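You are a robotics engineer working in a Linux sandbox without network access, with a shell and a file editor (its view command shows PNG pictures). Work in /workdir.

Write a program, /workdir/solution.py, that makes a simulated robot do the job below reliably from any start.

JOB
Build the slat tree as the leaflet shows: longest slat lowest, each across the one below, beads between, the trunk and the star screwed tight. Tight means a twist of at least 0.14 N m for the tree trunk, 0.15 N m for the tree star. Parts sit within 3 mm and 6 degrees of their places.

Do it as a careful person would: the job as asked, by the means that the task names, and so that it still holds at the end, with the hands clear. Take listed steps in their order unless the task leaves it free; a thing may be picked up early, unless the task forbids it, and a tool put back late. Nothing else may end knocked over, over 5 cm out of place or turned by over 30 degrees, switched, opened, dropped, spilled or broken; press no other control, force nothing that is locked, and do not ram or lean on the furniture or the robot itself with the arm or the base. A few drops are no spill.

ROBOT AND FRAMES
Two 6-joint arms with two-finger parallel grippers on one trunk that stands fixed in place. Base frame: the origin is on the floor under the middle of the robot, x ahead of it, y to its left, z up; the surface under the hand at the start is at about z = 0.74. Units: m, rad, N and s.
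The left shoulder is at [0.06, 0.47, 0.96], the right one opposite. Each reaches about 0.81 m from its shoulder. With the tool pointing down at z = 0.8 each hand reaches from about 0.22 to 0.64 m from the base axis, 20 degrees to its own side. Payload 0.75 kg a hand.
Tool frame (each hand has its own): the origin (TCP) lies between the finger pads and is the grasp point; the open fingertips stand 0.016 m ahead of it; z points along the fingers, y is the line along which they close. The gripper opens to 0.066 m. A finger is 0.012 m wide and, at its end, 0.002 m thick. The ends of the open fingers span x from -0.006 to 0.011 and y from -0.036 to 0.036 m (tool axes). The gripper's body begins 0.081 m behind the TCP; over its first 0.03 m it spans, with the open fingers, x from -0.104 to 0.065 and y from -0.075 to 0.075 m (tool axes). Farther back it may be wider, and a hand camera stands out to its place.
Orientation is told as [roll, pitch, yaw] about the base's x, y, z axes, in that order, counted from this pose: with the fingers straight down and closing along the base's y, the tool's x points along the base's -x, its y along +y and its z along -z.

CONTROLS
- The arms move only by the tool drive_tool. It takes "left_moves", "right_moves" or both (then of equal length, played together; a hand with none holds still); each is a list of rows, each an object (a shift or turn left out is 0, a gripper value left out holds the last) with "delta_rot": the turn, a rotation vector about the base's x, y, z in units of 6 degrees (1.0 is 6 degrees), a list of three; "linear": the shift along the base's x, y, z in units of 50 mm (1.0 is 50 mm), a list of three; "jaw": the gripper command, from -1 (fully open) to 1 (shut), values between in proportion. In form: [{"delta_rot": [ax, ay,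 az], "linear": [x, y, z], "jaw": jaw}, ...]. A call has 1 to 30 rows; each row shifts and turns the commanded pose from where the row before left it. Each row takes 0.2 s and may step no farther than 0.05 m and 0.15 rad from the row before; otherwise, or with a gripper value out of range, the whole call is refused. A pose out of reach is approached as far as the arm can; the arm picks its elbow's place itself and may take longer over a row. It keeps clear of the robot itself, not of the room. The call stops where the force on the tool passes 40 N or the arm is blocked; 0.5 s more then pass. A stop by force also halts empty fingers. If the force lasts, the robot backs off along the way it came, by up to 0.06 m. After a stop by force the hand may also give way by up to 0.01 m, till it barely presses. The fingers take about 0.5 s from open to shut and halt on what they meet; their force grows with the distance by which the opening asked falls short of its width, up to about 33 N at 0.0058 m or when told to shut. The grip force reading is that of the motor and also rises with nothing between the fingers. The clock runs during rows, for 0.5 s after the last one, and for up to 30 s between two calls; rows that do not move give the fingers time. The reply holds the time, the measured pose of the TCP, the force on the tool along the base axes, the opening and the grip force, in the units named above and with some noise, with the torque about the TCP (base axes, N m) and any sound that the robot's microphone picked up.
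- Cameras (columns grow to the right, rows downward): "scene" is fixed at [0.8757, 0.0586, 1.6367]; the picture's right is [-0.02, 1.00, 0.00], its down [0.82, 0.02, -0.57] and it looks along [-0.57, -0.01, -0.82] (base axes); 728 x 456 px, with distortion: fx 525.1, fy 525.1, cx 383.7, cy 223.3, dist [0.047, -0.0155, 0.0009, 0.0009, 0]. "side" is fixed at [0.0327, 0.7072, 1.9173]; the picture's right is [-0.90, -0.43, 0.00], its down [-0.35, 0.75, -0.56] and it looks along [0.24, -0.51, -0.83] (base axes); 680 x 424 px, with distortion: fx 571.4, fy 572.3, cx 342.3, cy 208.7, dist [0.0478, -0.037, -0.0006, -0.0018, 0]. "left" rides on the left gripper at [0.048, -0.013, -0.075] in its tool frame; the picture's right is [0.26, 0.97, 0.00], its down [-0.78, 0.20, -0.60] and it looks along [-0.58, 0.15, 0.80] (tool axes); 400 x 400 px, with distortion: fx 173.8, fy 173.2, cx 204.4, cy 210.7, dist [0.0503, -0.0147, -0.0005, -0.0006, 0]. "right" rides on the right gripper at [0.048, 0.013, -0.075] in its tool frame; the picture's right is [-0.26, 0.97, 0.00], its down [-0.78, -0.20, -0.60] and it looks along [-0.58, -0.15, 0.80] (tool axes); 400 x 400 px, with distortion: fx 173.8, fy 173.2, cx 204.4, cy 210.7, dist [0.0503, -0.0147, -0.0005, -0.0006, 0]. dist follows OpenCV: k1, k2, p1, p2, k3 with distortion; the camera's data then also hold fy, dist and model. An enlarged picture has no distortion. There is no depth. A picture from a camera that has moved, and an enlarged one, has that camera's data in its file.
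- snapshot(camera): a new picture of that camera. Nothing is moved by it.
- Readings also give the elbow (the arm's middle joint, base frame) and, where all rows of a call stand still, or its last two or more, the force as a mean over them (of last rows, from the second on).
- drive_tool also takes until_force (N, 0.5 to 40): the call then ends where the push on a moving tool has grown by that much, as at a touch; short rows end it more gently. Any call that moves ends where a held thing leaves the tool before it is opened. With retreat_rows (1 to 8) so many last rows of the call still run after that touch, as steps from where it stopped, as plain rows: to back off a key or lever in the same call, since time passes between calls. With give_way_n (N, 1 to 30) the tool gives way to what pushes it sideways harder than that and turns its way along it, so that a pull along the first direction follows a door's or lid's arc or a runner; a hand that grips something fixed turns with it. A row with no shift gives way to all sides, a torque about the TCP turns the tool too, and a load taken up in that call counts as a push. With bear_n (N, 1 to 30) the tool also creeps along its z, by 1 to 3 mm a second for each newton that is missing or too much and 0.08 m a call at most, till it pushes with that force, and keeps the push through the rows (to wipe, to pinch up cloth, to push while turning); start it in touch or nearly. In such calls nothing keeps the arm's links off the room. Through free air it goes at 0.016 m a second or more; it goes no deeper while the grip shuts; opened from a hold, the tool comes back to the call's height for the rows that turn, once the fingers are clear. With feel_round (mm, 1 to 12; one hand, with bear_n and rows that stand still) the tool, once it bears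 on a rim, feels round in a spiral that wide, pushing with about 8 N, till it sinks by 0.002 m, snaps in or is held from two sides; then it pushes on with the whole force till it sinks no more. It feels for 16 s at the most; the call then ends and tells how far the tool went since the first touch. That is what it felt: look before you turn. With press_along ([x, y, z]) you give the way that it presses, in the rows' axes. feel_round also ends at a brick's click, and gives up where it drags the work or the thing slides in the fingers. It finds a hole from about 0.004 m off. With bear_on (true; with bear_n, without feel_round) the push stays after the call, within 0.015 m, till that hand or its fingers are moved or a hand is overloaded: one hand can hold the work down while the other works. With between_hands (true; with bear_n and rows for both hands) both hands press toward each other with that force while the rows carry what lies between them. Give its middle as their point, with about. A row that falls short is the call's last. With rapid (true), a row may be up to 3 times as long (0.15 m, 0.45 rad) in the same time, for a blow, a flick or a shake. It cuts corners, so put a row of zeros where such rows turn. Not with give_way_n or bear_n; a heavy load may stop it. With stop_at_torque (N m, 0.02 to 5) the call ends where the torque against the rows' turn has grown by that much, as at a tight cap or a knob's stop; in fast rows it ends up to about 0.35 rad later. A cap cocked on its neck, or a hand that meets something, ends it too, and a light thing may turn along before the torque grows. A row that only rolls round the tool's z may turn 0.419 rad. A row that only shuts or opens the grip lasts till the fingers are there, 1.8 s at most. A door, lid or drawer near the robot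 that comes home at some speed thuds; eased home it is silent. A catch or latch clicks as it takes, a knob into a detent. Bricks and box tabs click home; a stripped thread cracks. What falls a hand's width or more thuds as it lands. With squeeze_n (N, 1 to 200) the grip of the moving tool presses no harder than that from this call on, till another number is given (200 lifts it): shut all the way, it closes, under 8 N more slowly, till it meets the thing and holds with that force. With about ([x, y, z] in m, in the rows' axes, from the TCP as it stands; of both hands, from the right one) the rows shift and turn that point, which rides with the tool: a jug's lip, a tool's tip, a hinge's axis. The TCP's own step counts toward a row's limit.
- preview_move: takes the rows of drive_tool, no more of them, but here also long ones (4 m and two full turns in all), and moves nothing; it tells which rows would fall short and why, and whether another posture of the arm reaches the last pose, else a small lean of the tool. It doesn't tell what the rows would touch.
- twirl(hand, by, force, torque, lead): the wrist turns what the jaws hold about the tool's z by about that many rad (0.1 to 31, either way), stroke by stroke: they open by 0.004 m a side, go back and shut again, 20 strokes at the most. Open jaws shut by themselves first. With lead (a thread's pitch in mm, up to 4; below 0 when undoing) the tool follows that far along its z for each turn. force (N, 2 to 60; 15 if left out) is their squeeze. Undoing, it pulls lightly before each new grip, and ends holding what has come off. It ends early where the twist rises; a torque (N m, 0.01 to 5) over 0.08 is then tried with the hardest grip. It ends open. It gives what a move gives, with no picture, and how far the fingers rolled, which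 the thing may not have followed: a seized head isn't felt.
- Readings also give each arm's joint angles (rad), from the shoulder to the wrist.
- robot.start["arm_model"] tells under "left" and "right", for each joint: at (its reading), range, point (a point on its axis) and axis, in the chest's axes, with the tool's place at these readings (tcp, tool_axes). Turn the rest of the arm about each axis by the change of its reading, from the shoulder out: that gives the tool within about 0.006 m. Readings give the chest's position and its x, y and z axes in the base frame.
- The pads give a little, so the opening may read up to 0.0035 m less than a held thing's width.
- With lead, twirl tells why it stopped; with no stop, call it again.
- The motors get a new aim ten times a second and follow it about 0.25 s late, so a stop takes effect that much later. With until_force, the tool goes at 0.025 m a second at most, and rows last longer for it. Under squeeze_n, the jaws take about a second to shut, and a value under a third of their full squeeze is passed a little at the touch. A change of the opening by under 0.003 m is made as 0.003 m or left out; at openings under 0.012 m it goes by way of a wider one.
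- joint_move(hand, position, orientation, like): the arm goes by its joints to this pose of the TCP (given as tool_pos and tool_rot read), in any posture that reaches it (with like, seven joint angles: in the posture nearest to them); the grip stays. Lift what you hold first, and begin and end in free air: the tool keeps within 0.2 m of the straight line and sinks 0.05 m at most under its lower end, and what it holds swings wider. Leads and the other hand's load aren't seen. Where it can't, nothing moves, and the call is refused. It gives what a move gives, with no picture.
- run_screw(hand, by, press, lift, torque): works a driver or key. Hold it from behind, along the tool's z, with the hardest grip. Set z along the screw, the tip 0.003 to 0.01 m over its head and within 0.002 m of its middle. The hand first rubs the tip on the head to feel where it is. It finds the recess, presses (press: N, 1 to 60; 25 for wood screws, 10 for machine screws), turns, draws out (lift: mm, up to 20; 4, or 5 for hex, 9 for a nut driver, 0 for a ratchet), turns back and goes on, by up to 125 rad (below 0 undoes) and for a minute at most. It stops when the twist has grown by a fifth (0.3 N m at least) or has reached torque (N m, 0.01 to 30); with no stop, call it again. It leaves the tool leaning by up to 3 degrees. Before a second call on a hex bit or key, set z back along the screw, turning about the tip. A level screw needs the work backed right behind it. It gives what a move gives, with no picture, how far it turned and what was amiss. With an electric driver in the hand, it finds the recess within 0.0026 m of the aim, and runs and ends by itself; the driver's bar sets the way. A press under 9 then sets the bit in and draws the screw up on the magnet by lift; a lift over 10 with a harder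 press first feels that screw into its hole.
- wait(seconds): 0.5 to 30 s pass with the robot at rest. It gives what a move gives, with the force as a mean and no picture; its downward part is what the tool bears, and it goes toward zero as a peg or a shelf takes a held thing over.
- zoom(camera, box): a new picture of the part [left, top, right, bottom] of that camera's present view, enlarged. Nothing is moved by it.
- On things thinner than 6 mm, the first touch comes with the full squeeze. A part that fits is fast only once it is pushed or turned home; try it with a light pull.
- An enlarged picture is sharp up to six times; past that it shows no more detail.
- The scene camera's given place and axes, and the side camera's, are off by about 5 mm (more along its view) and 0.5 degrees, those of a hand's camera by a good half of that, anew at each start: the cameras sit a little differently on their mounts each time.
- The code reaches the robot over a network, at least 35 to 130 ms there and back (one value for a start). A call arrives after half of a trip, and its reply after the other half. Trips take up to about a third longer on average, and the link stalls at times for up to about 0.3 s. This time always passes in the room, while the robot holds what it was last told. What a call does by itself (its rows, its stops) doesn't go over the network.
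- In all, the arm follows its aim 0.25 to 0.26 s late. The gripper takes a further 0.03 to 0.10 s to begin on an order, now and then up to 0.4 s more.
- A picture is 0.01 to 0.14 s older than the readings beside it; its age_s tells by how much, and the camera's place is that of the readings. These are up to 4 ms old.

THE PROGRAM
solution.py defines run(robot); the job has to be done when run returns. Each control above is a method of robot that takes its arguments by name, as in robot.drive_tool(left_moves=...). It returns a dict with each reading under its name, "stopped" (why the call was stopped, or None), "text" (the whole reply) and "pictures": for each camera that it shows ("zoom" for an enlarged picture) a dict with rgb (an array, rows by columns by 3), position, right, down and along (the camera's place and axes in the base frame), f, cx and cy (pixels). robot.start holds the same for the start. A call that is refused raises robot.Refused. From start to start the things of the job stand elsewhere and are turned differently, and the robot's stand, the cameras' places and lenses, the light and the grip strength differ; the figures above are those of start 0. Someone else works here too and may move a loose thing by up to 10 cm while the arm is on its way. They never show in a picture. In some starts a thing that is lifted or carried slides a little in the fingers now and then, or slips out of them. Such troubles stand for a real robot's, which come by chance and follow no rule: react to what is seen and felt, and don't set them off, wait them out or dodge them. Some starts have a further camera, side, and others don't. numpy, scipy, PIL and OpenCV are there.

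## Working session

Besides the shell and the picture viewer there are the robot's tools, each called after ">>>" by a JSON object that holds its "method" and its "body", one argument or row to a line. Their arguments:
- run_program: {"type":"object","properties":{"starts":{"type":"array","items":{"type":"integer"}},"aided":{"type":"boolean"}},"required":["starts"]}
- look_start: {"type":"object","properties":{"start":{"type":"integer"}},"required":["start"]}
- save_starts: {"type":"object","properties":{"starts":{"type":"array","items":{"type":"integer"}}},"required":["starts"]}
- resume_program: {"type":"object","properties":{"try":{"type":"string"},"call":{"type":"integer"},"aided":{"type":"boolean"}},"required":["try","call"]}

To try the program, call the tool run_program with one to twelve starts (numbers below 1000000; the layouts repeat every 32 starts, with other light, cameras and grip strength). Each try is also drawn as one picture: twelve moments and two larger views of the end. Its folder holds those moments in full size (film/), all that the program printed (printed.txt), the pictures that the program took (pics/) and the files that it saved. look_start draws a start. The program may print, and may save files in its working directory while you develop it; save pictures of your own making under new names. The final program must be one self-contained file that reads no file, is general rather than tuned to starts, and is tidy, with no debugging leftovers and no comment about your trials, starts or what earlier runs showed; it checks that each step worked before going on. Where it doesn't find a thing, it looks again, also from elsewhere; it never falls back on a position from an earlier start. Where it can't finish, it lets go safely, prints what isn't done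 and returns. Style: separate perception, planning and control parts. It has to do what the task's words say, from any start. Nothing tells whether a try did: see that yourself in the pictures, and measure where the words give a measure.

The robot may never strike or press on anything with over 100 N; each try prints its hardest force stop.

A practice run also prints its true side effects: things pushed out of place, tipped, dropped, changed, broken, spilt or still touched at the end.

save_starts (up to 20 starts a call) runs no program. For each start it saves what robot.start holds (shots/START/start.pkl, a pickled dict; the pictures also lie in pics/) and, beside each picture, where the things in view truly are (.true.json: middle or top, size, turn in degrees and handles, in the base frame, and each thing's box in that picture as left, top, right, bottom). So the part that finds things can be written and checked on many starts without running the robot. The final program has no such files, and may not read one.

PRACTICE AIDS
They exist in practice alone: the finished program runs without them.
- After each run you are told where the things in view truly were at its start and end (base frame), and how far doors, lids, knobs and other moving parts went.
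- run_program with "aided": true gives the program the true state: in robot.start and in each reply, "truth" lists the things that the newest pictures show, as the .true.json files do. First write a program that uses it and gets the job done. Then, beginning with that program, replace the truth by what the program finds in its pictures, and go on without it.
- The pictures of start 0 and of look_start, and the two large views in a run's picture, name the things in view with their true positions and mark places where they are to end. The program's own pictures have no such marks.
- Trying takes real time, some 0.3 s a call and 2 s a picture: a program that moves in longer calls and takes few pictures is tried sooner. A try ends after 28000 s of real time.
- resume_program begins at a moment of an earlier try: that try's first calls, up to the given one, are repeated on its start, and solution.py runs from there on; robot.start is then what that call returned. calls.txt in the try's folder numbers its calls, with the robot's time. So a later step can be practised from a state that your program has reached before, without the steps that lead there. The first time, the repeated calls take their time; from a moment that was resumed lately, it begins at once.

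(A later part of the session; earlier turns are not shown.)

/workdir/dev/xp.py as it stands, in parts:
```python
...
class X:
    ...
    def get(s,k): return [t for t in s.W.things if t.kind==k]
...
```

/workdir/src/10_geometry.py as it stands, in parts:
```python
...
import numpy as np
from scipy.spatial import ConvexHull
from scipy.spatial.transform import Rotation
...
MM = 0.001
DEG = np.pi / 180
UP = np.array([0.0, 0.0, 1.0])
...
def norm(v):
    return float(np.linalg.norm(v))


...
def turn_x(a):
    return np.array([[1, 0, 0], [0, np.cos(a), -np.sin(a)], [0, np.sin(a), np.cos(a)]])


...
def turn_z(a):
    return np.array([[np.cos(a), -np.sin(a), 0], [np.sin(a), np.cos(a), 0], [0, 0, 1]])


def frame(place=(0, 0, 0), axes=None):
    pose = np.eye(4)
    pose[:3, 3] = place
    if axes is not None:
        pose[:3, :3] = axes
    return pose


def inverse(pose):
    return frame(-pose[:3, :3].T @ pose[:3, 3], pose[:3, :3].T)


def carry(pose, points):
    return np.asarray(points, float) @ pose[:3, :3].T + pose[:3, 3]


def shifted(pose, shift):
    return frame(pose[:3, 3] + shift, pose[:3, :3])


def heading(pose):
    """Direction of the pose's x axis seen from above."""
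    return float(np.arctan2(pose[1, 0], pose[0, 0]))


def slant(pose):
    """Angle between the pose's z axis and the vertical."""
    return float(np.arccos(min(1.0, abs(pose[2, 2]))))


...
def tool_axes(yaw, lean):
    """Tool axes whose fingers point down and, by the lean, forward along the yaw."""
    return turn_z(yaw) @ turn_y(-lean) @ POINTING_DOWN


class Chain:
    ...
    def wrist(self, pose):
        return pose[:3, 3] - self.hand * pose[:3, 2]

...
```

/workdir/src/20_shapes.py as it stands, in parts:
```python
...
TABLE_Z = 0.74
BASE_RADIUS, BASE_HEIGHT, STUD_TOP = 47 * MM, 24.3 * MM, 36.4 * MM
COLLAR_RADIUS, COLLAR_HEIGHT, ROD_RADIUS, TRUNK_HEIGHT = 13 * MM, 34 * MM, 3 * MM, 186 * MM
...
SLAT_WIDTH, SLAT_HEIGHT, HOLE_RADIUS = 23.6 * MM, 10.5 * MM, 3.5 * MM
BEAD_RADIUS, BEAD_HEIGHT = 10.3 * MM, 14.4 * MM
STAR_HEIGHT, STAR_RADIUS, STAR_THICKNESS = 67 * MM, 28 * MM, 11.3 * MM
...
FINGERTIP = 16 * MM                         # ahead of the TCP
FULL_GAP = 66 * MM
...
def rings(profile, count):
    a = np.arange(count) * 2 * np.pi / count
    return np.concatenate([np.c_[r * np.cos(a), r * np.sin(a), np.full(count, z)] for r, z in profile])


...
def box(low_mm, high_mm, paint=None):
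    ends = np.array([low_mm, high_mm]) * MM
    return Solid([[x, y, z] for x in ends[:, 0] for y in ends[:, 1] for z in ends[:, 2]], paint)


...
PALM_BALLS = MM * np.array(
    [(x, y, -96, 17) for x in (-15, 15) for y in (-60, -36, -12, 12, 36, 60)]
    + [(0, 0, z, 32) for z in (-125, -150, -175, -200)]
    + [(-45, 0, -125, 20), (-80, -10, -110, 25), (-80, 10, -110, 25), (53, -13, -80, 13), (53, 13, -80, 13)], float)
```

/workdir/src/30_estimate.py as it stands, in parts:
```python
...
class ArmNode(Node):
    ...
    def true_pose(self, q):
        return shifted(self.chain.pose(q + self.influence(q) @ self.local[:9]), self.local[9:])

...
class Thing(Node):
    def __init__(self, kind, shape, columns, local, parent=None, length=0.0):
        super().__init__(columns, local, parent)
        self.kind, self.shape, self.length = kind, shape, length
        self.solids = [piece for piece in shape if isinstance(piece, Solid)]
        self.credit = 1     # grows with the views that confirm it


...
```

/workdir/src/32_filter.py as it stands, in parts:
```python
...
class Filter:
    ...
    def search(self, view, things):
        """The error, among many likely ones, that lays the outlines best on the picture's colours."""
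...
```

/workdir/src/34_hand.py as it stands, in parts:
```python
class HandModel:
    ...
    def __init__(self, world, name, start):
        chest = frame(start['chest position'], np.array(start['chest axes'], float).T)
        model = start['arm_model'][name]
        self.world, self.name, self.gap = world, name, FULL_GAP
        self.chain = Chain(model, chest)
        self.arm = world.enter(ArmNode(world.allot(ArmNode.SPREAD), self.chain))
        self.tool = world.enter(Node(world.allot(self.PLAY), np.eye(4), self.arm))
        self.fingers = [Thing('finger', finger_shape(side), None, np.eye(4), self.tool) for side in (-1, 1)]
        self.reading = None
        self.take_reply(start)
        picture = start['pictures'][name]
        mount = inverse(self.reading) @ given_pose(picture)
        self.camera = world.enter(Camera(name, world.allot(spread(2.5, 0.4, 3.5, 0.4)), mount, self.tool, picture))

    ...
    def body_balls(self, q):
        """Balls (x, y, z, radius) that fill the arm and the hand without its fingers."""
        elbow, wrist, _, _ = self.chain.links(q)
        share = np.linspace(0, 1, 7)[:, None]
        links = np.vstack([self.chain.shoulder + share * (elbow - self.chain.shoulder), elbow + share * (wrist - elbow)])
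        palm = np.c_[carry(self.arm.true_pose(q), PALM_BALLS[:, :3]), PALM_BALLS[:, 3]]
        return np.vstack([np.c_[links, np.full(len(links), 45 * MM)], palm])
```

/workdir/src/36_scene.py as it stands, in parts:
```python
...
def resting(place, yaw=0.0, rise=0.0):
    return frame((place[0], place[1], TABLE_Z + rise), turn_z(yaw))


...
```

```bash
cd /workdir; python - <<'E'
import re
p='src/20_shapes.py';s=open(p).read()
s+='''# Balls that fill a finger, from its tip on, with its pad on the plane y = 0.
FINGER_BALLS = MM * np.array([(side * x, y, z, radius) for x, y, z, radius in (
    (4, 1, 13, 3), (5, 2, 5, 4), (7, 4, -7, 5), (9, 7, -21, 7), (11, 11, -37, 9), (17, 17, -55, 13), (17, 17, -72, 13))
    for side in (-1, 1)], float)


def balls_of(kind, length):
    """Balls that roughly fill a part, the one at its middle first."""
    if kind == 'slat':
        ends = length / 2 / MM - 11
        return MM * np.array([(x, 0, 5, 12) for x in np.r_[0, np.linspace(-ends, ends, 8)]])
    if kind == 'holder':
        return MM * np.array([(x, 0, 0, 33) for x in (0, -55, -28, 28, 55)], float)
    if kind == 'base':
        return np.c_[np.vstack([(0, 0, 12 * MM), rings([(33 * MM, 12 * MM)], 10)]), np.full(11, 16 * MM)]
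    return MM * np.array({'bead': [(0, 0, 7, 11)], 'star': [(0, 0, 39, 28), (0, 0, 7, 12)],
                          'trunk': [(0, 0, z, 15 if z < 34 else 7) for z in (90, 10, 24, 45, 60, 75, 105, 120, 150, 180)]}[kind], float)


def carry_balls(pose, balls):
    return np.c_[carry(pose, balls[:, :3]), balls[:, 3]]
'''
open(p,'w').write(s)
p='src/30_estimate.py';s=open(p).read()
s=s.replace('''        self.credit = 1     # grows with the views that confirm it
''','''        self.credit, self.witnesses = 1, set()      # how often, and by which cameras, it was confirmed

    def balls(self):
        return carry_balls(self.pose(), balls_of(self.kind, self.length))

    def above(self, height):
        """The point on its axis at a height over its underside."""
        return carry(self.pose(), (0, 0, height))
''')
open(p,'w').write(s)
p='src/34_hand.py';s=open(p).read()
s=s.replace('''        palm = np.c_[carry(self.arm.true_pose(q), PALM_BALLS[:, :3]), PALM_BALLS[:, 3]]
        return np.vstack([np.c_[links, np.full(len(links), 45 * MM)], palm])
''','''        return np.vstack([np.c_[links, np.full(len(links), 45 * MM)], carry_balls(self.arm.true_pose(q), PALM_BALLS)])

    def pose(self):
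        return self.tool.pose()

    def joints_for(self, pose):
        return self.arm.joints_for(pose @ inverse(self.tool.local))

    def azimuth(self, point):
        return float(np.arctan2(point[1] - self.chain.shoulder[1], point[0] - self.chain.shoulder[0]))

    def distance(self, point):
        return norm((point - self.chain.shoulder)[:2])

    def load(self):
        return next((thing for thing in self.world.things if thing.parent is self.tool), None)

    def other(self):
        return next(hand for hand in self.world.hands if hand is not self)
''').replace('''self.world, self.name, self.gap = world, name, FULL_GAP
''','''self.world, self.name, self.gap = world, name, FULL_GAP
        self.side = 1 if name == 'left' else -1
''').rstrip('\n')+'\n'
open(p,'w').write(s)
E
cat > src/40_space.py <<'E'


# ======================================================================================
# Planning, 1: clearances and routes
# ======================================================================================

DECK = box((-300, -700, 0), (195, 700, 835))    # the robot's own platform
TRAVEL_ROOM = 18 * MM


def strain(q):
    """How awkward a posture is; infinite near a joint's end, the arm's full stretch or a straight wrist."""
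    if q[1] > -0.17 or not 0.38 < q[2] < 2.4 or not 0.25 < q[4] < 2.1 or np.abs(q).max() > 2.95:
        return np.inf
    return 2 * max(0, 0.75 - q[2]) + 2 * max(0, 0.6 - q[4]) + 0.25 * abs(q[3]) + 0.08 * abs(q[5])


def level(yaw):
    return np.array([np.cos(yaw), np.sin(yaw), 0.0])


class Body:
    """An arm with its fingers at some opening and perhaps a load, as balls."""

    def __init__(self, hand, gap, load=None, grip=None):
        self.hand, self.load = hand, load
        fingers = np.repeat(FINGER_BALLS + (0, gap / 2, 0, 0), 2, axis=0)
        fingers[::2, 1] *= -1
        self.riders = fingers[::-1]
        if load is not None:
            self.riders = np.vstack([self.riders, carry_balls(grip, balls_of(load.kind, load.length))])

    @classmethod
    def of(cls, hand):
        load = hand.load()
        return cls(hand, hand.gap, load, load and load.local)

    def balls(self, q):
        arm = self.hand.body_balls(q) + (0, 0, 0, 4 * MM)
        return np.vstack([arm, carry_balls(self.hand.arm.true_pose(q), self.riders)])


class Space:
    """The room as one body may use it. Past the farthest parts stands the leaflet, which leans back."""

    def __init__(self, scene, body, spared=(), rivals=None, travelling=False):
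        """Fingertips and load may touch the spared things. Rivals are balls of the other arm."""
        self.body, self.hand, self.marks, self.rivals = body, body.hand, scene.marks(), rivals
        self.travelling = travelling
        pieces = [(None, DECK.planes)]
        for thing in scene.world.things:
            if thing is not body.load and thing.parent not in [hand.tool for hand in scene.world.hands]:
                pieces += [(thing, solid.planes @ inverse(thing.pose())) for solid in thing.solids]
        self.planes = np.concatenate([planes for _, planes in pieces])
        self.starts = np.cumsum([0] + [len(planes) for _, planes in pieces[:-1]])
        count = len(body.balls(self.hand.arm.read))
        self.first_load = count - len(body.riders) + 2 * len(FINGER_BALLS)
        self.spared = np.outer(np.arange(count) >= self.first_load - 20, [thing in spared for thing, _ in pieces])

    def gaps(self, q):
        """Each ball's distance from the nearest obstacle."""
        balls = self.body.balls(q)
        x, y, z, radii = balls.T
        things = np.maximum.reduceat(balls[:, :3] @ self.planes[:, :3].T + self.planes[:, 3], self.starts, axis=1)
        wall = (self.marks[:, 0] - 0.14 * np.abs(y[:, None] - self.marks[:, 1])).max(1) + 0.055 + 0.45 * (z - TABLE_Z)
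        floor = z - TABLE_Z + (-20 * MM if self.travelling else 8 * MM)
        if not self.travelling:
            floor[self.first_load:] = np.inf
        gaps = np.minimum(np.where(self.spared, np.inf, things).min(1), np.minimum(wall - x, floor))
        if self.rivals is not None:
            gaps = np.minimum(gaps, (cdist(balls[:, :3], self.rivals[:, :3]) - self.rivals[:, 3]).min(1))
        if self.travelling and self.body.load is not None:     # a load is kept over the table
            k = self.first_load
            gaps[k] = min(gaps[k], x[k] + radii[k] + 2 * TRAVEL_ROOM - self.marks[:, 0].min())
        return gaps - radii

    def costs(self, poses):
        """Costs of a row of tool poses, as far as they are within reach and touch nothing."""
        costs, last = [], None
        for pose in poses:
            q = self.hand.joints_for(pose)
            if strain(q) == np.inf or (last is not None and np.abs(q - last).max() > 0.9):
                break
            room, last = self.gaps(q).min(), q
            if room < 2 * MM:
                break
            costs.append(strain(q) + max(0.0, 1 - room / (10 * MM)))
        return costs

    def cost(self, poses):
        costs = self.costs(poses)
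        return max(costs) if len(costs) == len(poses) else np.inf


class Router:
    """Finds a way through free air as straight legs in joint space, by a lazy graph search."""

    LEVERS = np.array([0.6, 0.6, 0.5, 0.25, 0.25, 0.12])

    def __init__(self, scene, hand, goal):
        other = hand.other()
        self.hand, self.ends, self.random = hand, [hand.arm.read, goal], scene.world.random
        self.space = Space(scene, Body.of(hand), rivals=Body.of(other).balls(other.arm.read), travelling=True)
        self.limits = [(self.space.body.balls(q)[:, :3], self.space.gaps(q) - 2 * MM) for q in self.ends]

    def free(self, q):
        """Near either end a ball may have as little room as it has there."""
        centres = self.space.body.balls(q)[:, :3]
        needed = [gaps + 0.15 * np.linalg.norm(centres - there, axis=1) for there, gaps in self.limits]
        return (self.space.gaps(q) >= np.minimum(np.minimum(*needed), TRAVEL_ROOM)).all()

    def free_leg(self, a, b):
        count = int(np.abs(b - a) @ self.LEVERS / (15 * MM)) + 2
        return all(self.free(a + (b - a) * k / count) for k in self.random.permutation(np.arange(1, count)))

    def stops(self):
        stops = []
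        for q in self.ends:
            pose = self.hand.arm.true_pose(q)
            stops += [self.hand.arm.joints_for(shifted(pose, rise * UP - back * level(q[0])))
                      for rise in (0.05, 0.12, 0.2, 0.28) for back in (0, 0.06, 0.14)]
        for share in self.random.random(80):
            blend = (1 - share) * self.ends[0] + share * self.ends[1]
            stops.append(blend + self.random.normal((0, -0.35, 0.1, 0, 0, 0), (0.3, 0.3, 0.35, 0.5, 0.4, 0.5)))
        return [q for q in stops if strain(q) < np.inf and self.free(q)]

    def route(self):
        """The stops on the way, with the goal, or None."""
        if self.free_leg(*self.ends):
            return self.ends[1:]
        stops, checked = np.array(self.ends + self.stops()), set()
        lengths = cdist(stops * self.LEVERS, stops * self.LEVERS) + 0.1
        lengths[0, 1] = lengths[1, 0] = np.inf
        while True:
            distances, before = dijkstra(lengths, indices=1, return_predecessors=True)
            if distances[0] == np.inf:
                return None
            way = [0]
            while way[-1] != 1:
                way.append(before[way[-1]])
            for a, b in zip(way, way[1:]):
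                if (a, b) not in checked and not self.free_leg(stops[a], stops[b]):
                    lengths[a, b] = lengths[b, a] = np.inf
                    break
                checked.add((a, b))
            else:
                return list(stops[way[1:]])
E
sed -i 's/^from scipy.spatial import ConvexHull/from scipy.sparse.csgraph import dijkstra\nfrom scipy.spatial import ConvexHull\nfrom scipy.spatial.distance import cdist/' src/10_geometry.py
```

```text
(no output)
```

```bash
cd /workdir; cat > src/42_plan.py <<'E'


# ======================================================================================
# Planning, 2: grasps, stances and places
# ======================================================================================

HOVER = 35 * MM
PAD = 10 * MM       # the middle of the pinch, ahead of the TCP
ANY_YAW = np.arange(24) * 15 * DEG
LEANS = np.array([0, 15, -15, 25, -25, 35, -35, 43, 50]) * DEG
# The hand's opening, the part's width in it, and the heights of the fingertips and of the part's top.
HOLDS = {'slat': (42 * MM, SLAT_WIDTH, 2 * MM, SLAT_HEIGHT),
         'bead': (38 * MM, 2 * BEAD_RADIUS, 2 * MM, BEAD_HEIGHT),
         'base': (30 * MM, 7.7 * MM, BASE_HEIGHT + 2 * MM, STUD_TOP),
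         'trunk': (30 * MM, 2 * ROD_RADIUS, TRUNK_HEIGHT - 46 * MM, TRUNK_HEIGHT),
         'star': (42 * MM, STAR_THICKNESS, 29 * MM, STAR_HEIGHT)}
# Out at the end of the reach a flat part may be taken askew (turn, roll): the fingers set it straight.
SKEWS = {'slat': [(s * a, t * b) for a, b in ((0, 7), (10, 0), (10, 7), (14, 11)) for s in (-1, 1) for t in (-1, 1)],
         'star': [(s * a, t * b) for a, b in ((14, 0), (28, 0), (28, 6), (36, 8)) for s in (-1, 1) for t in (-1, 1)]}


class Grasp:
    """A hand's pose at an upright part, and the part's pose in the hand once that is shut."""

    def __init__(self, hand, thing, yaw, lean, offset=0.0, skew=0.0, roll=0.0):
        self.hand, self.thing, self.style = hand, thing, (hand.name, lean, offset)
        self.opening, self.width, tips, top = HOLDS[thing.kind]
        self.hover = top - tips + HOVER
        pinch = np.array([offset, 0, tips + (FINGERTIP - PAD) * np.cos(lean) + 7 * MM * abs(np.sin(lean))])
        back = frame((0, 0, -PAD))
        self.grip = inverse(frame(pinch, tool_axes(0, lean)) @ back)
        self.local = frame(turn_z(yaw) @ pinch + UP * self.opening / 2 * abs(np.sin(roll)),
                           turn_z(skew) @ turn_x(roll) @ tool_axes(yaw, lean)) @ back
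        self.cost = 0.5 * abs(lean) + 12 * abs(offset) + 3 * abs(skew) + 6 * abs(roll)

    def pose(self, rise=0.0):
        return shifted(self.thing.pose() @ self.local, rise * UP)

    def approach(self):
        return [self.pose(self.hover), self.pose(self.hover / 2), self.pose()]


class Target:
    """Where a load has to come down: on a point, with one of some headings, and how deep from there."""

    def __init__(self, point, yaws=ANY_YAW, depth=0.0, spared=(), upright=False):
        self.point, self.yaws, self.depth, self.spared, self.upright = point, yaws, depth, spared, upright

    def pose(self, yaw, rise=0.0):
        return frame(self.point() + rise * UP, turn_z(yaw))


def press_pose(base, yaw):
    """Both fingertips on the base's top, near the rim."""
    axes = tool_axes(yaw, 56 * DEG)
    return frame(base.above(BASE_HEIGHT) - 38 * MM * level(yaw) - axes @ (8 * MM, 0, FINGERTIP), axes)


def press_approach(base, yaw):
    pose = press_pose(base, yaw)
    return [shifted(pose, 40 * MM * UP - 30 * MM * level(yaw)), shifted(pose, 15 * MM * UP), pose]


def collar_pose(base, yaw, lean, back=0.0):
    return frame(base.above(BASE_HEIGHT + 20 * MM), tool_axes(yaw, lean)) @ frame((0, 0, -back))


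class Planner:
    def __init__(self, scene):
        self.scene, self.hands = scene, scene.world.hands
        self.work_spot = None

    def lowering(self, hand, thing, grip, target, start=None):
        """The cost, the heading and the depth of the best way down to a target with a load."""
        if target.upright and slant(grip) > 8 * DEG:
            return np.inf, None, None
        space = Space(self.scene, Body(hand, HOLDS[thing.kind][1], thing, grip), target.spared)
        rises = np.r_[HOVER, HOVER / 2, -np.linspace(0, target.depth, int(np.ceil(target.depth / (10 * MM))) + 1)]
        options, best = [], (np.inf, None, None)
        for yaw in target.yaws:
            q = hand.joints_for(target.pose(yaw, HOVER) @ inverse(grip))
            options.append((strain(q), 0 if start is None else 0.4 * np.abs(q - start)[3:].max(), yaw))
        for least, detour, yaw in sorted(options, key=lambda option: option[0] + option[1]):
            if least + detour >= best[0]:
                break
            costs = space.costs([target.pose(yaw, rise) @ inverse(grip) for rise in rises])
            if len(costs) >= min(len(rises), 6):
                depth = -rises[len(costs) - 1]
                cost = max(costs[:3]) + detour + 15 * max(0.0, target.depth - depth - 45 * MM)
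                best = min(best, (cost, yaw, depth), key=lambda option: option[0])
        return best

    def grasps(self, thing, hands):
        flat = thing.kind in SKEWS
        offsets = [d for d in np.array([0, 20, -20, 38, -38]) * MM if abs(d) <= max(0, thing.length / 2 - 35 * MM)]
        skews = np.array([(0, 0)] + sorted(set(SKEWS.get(thing.kind, [])))) * DEG
        return [Grasp(hand, thing, yaw, lean, offset, *skew) for hand in hands for lean in LEANS
                for yaw in ((0, np.pi) if flat else ANY_YAW) for offset in offsets for skew in skews]

    def best_grasp(self, options, use=lambda grasp: 0.0, spared=()):
        """The cheapest of some grasps, counting the cost of what is to be done with it; or None."""
        ranked = sorted(((grasp.cost + strain(grasp.hand.joints_for(grasp.pose())), grasp) for grasp in options),
                        key=lambda option: option[0])
        best, best_cost, uses, spaces = None, np.inf, {}, {}
        for least, grasp in ranked:
            if least >= best_cost:
                break
            if grasp.hand not in spaces:
                spaces[grasp.hand] = Space(self.scene, Body(grasp.hand, grasp.opening), (grasp.thing, *spared))
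            if least + uses.get(grasp.style, 0) >= best_cost:
                continue
            cost = grasp.cost + spaces[grasp.hand].cost(grasp.approach())
            if cost < best_cost:
                if grasp.style not in uses:
                    uses[grasp.style] = use(grasp)
                if cost + uses[grasp.style] < best_cost:
                    best, best_cost = grasp, cost + uses[grasp.style]
        return best

    def grasp_for(self, thing, target, hands):
        """A grasp that serves the target, else any by which the part can be fetched nearer."""
        options = self.grasps(thing, self.hands)
        direct = target and self.best_grasp([grasp for grasp in options if grasp.hand in hands],
                                            lambda grasp: self.lowering(grasp.hand, thing, grasp.grip, target)[0])
        return direct or self.best_grasp(options)

    def free_places(self, thing):
        """Poses on the table, amid the kit's other parts and clear of them and of the work."""
        hull = ConvexHull(self.scene.marks()).equations
        others = [other.balls() for other in self.scene.world.things if other is not thing]
        others = np.vstack(others + [np.r_[self.work_spot, TABLE_Z, 0.085]])
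        for x in np.arange(*ZONE[:, 0], 0.025):
            for y in np.arange(*ZONE[:, 1], 0.025):
                if (hull @ (x, y, 1)).max() < -10 * MM:
                    for yaw in ANY_YAW[::2]:
                        balls = carry_balls(resting((x, y), yaw), balls_of(thing.kind, thing.length))
                        room = cdist(balls[:, :2], others[:, :2]) - balls[:, 3:] - others[:, 3]
                        if room.min() > 22 * MM and (balls[:, :2] @ hull[:, :2].T + hull[:, 2]).max() < 30 * MM:
                            yield resting((x, y), yaw)

    def resting_place(self, hand, thing, target, hands):
        """A target on the table for a hand's load, from where a grasp serves the true target; or None."""
        seconds = [Grasp(other, thing, 0, lean) for other in hands for lean in LEANS] if target else []
        seconds = [(grasp.cost + self.lowering(grasp.hand, thing, grasp.grip, target)[0], grasp) for grasp in seconds]
        seconds = sorted((option for option in seconds if option[0] < np.inf), key=lambda option: option[0])[:3]
        options = []
        for pose in self.free_places(thing):
            cost = strain(hand.joints_for(pose @ inverse(thing.local))) + 2 * norm(pose[:2, 3] - thing.place()[:2])
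            if cost < np.inf and not target:
                options.append((cost, pose, None, None))
            for use, grasp in seconds if cost < np.inf else []:
                for yaw in (0, np.pi) if thing.kind in SKEWS else ANY_YAW[::3]:
                    again = pose @ frame(axes=turn_z(yaw)) @ grasp.local
                    options.append((cost + use + strain(grasp.hand.joints_for(again)), pose, grasp, again))
        for cost, pose, grasp, again in sorted(options, key=lambda option: option[0])[:300]:
            place = Target(pose[:3, 3].copy, [heading(pose)])
            if cost < np.inf and self.lowering(hand, thing, thing.local, place)[0] < np.inf and (
                    grasp is None or Space(self.scene, Body(grasp.hand, grasp.opening), [thing]).cost(
                        [shifted(again, grasp.hover * UP), again]) < 1.5):
                return place
        return None

    def choose_work_spot(self, base):
        """Where both hands reach the tree's top, on the table and with room around it."""
        left, right = self.hands
        others = [(thing, thing.balls()) for thing in self.scene.world.things if thing is not base]
        front = max(0.32, self.scene.marks()[:, 0].min() + 0.035)

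        def cost(spot):
            point = np.r_[spot, TABLE_Z]
            total = 60 * max(0, right.distance(point) - 0.515) + 8 * max(0, left.distance(point) - 0.57)
            total += 20 * max(0, 0.47 - right.distance(point)) + 10 * max(0, 0.35 - spot[0])
            for thing, balls in others:
                room = (np.linalg.norm(balls[:, :2] - spot, axis=1) - balls[:, 3]).min() - BASE_RADIUS
                if thing.kind in ('bead', 'slat'):
                    total += 0.6 * (room < 12 * MM) + 5 * np.clip(50 * MM - room, 0, 40 * MM)
                else:
                    total += 30 * max(0, (30 if thing.kind == 'holder' else 75) * MM - room)
            return total + 0.3 * (norm(spot - base.place()[:2]) > 1 * MM)

        spots = [np.array([x, y]) for x in front + np.arange(0, 0.09, 0.01) for y in np.arange(-0.14, 0.05, 0.01)]
        self.work_spot = min(spots + [base.place()[:2]], key=cost)

    def in_the_way(self, base):
        return [thing for thing in self.scene.world.things if thing.kind in ('bead', 'slat') and (
            np.linalg.norm(thing.balls()[:, :2] - self.work_spot, axis=1) - thing.balls()[:, 3]).min() < BASE_RADIUS + 10 * MM]

    def presses(self, hand, base):
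        """Headings from which a hand can hold the base down, the best first."""
        space = Space(self.scene, Body(hand, 24 * MM), [base])
        turns = np.array([-45, -36, -28, -20, -13, 13, 20, 28, 36, 45]) * DEG
        options = [(space.cost(press_approach(base, hand.azimuth(base.place()) + turned)) + abs(abs(turned) - 20 * DEG),
                    hand.azimuth(base.place()) + turned) for turned in turns]
        return [yaw for cost, yaw in sorted(options) if cost < np.inf]

    def collar_stroke(self, hand, base, trunk, rivals):
        """Heading, lean and sweep of a clockwise stroke on the trunk's collar, or None."""
        space = Space(self.scene, Body(hand, 42 * MM), [base, trunk], rivals)
        best = np.inf, None
        for lean in np.array([56, 52, -48]) * DEG:
            for sweep in np.array([36, 24]) * DEG:
                for yaw in hand.azimuth(base.place()) + np.arange(-40, 100, 8) * DEG + (lean < 0) * np.pi:
                    poses = [collar_pose(base, yaw, lean, back) for back in (0.07, 0.035, 0)]
                    poses += [collar_pose(base, yaw - share * sweep, lean) for share in (0.33, 0.67, 1)]
                    poses += [collar_pose(base, yaw - sweep, lean, back) for back in (0.035, 0.07)]
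                    cost = space.cost(poses) - 2 * sweep + 0.5 * (lean < 0)
                    if cost < best[0]:
                        best = cost, (yaw, lean, sweep)
        return best[1]

    def parking(self, hand):
        place = np.array([0.22, 0.27 * hand.side, 1.03])
        return frame(place, tool_axes(hand.azimuth(place), 0))

    def standby(self, hand, point, rivals):
        """A pose that faces the point and keeps well clear of the other arm's balls."""
        space = Space(self.scene, Body(hand, FULL_GAP), rivals=rivals, travelling=True)
        for distance in (0.24, 0.29, 0.35):
            for turned in np.array([25, 45, 5]) * DEG:
                yaw = hand.azimuth(point) - hand.side * turned
                pose = frame(np.r_[point[:2], 0.96] - distance * level(yaw), tool_axes(yaw, 12 * DEG))
                q = hand.joints_for(pose)
                if strain(q) < np.inf and space.gaps(q).min() > 30 * MM:
                    return pose
        return self.parking(hand)

    def viewpoints(self, hand):
        """Poses that show the table from many sides and so tell the arm's errors apart."""
        return [frame((x, y * hand.side, z), tool_axes(-yaw * hand.side * DEG, 0)) for x, y, z, yaw in (
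            (0.33, 0.25, 1.0, -50), (0.36, 0.3, 0.93, 0), (0.35, 0.13, 0.98, 50), (0.3, 0.1, 0.9, 115))]
E
```

```text
(no output)
```

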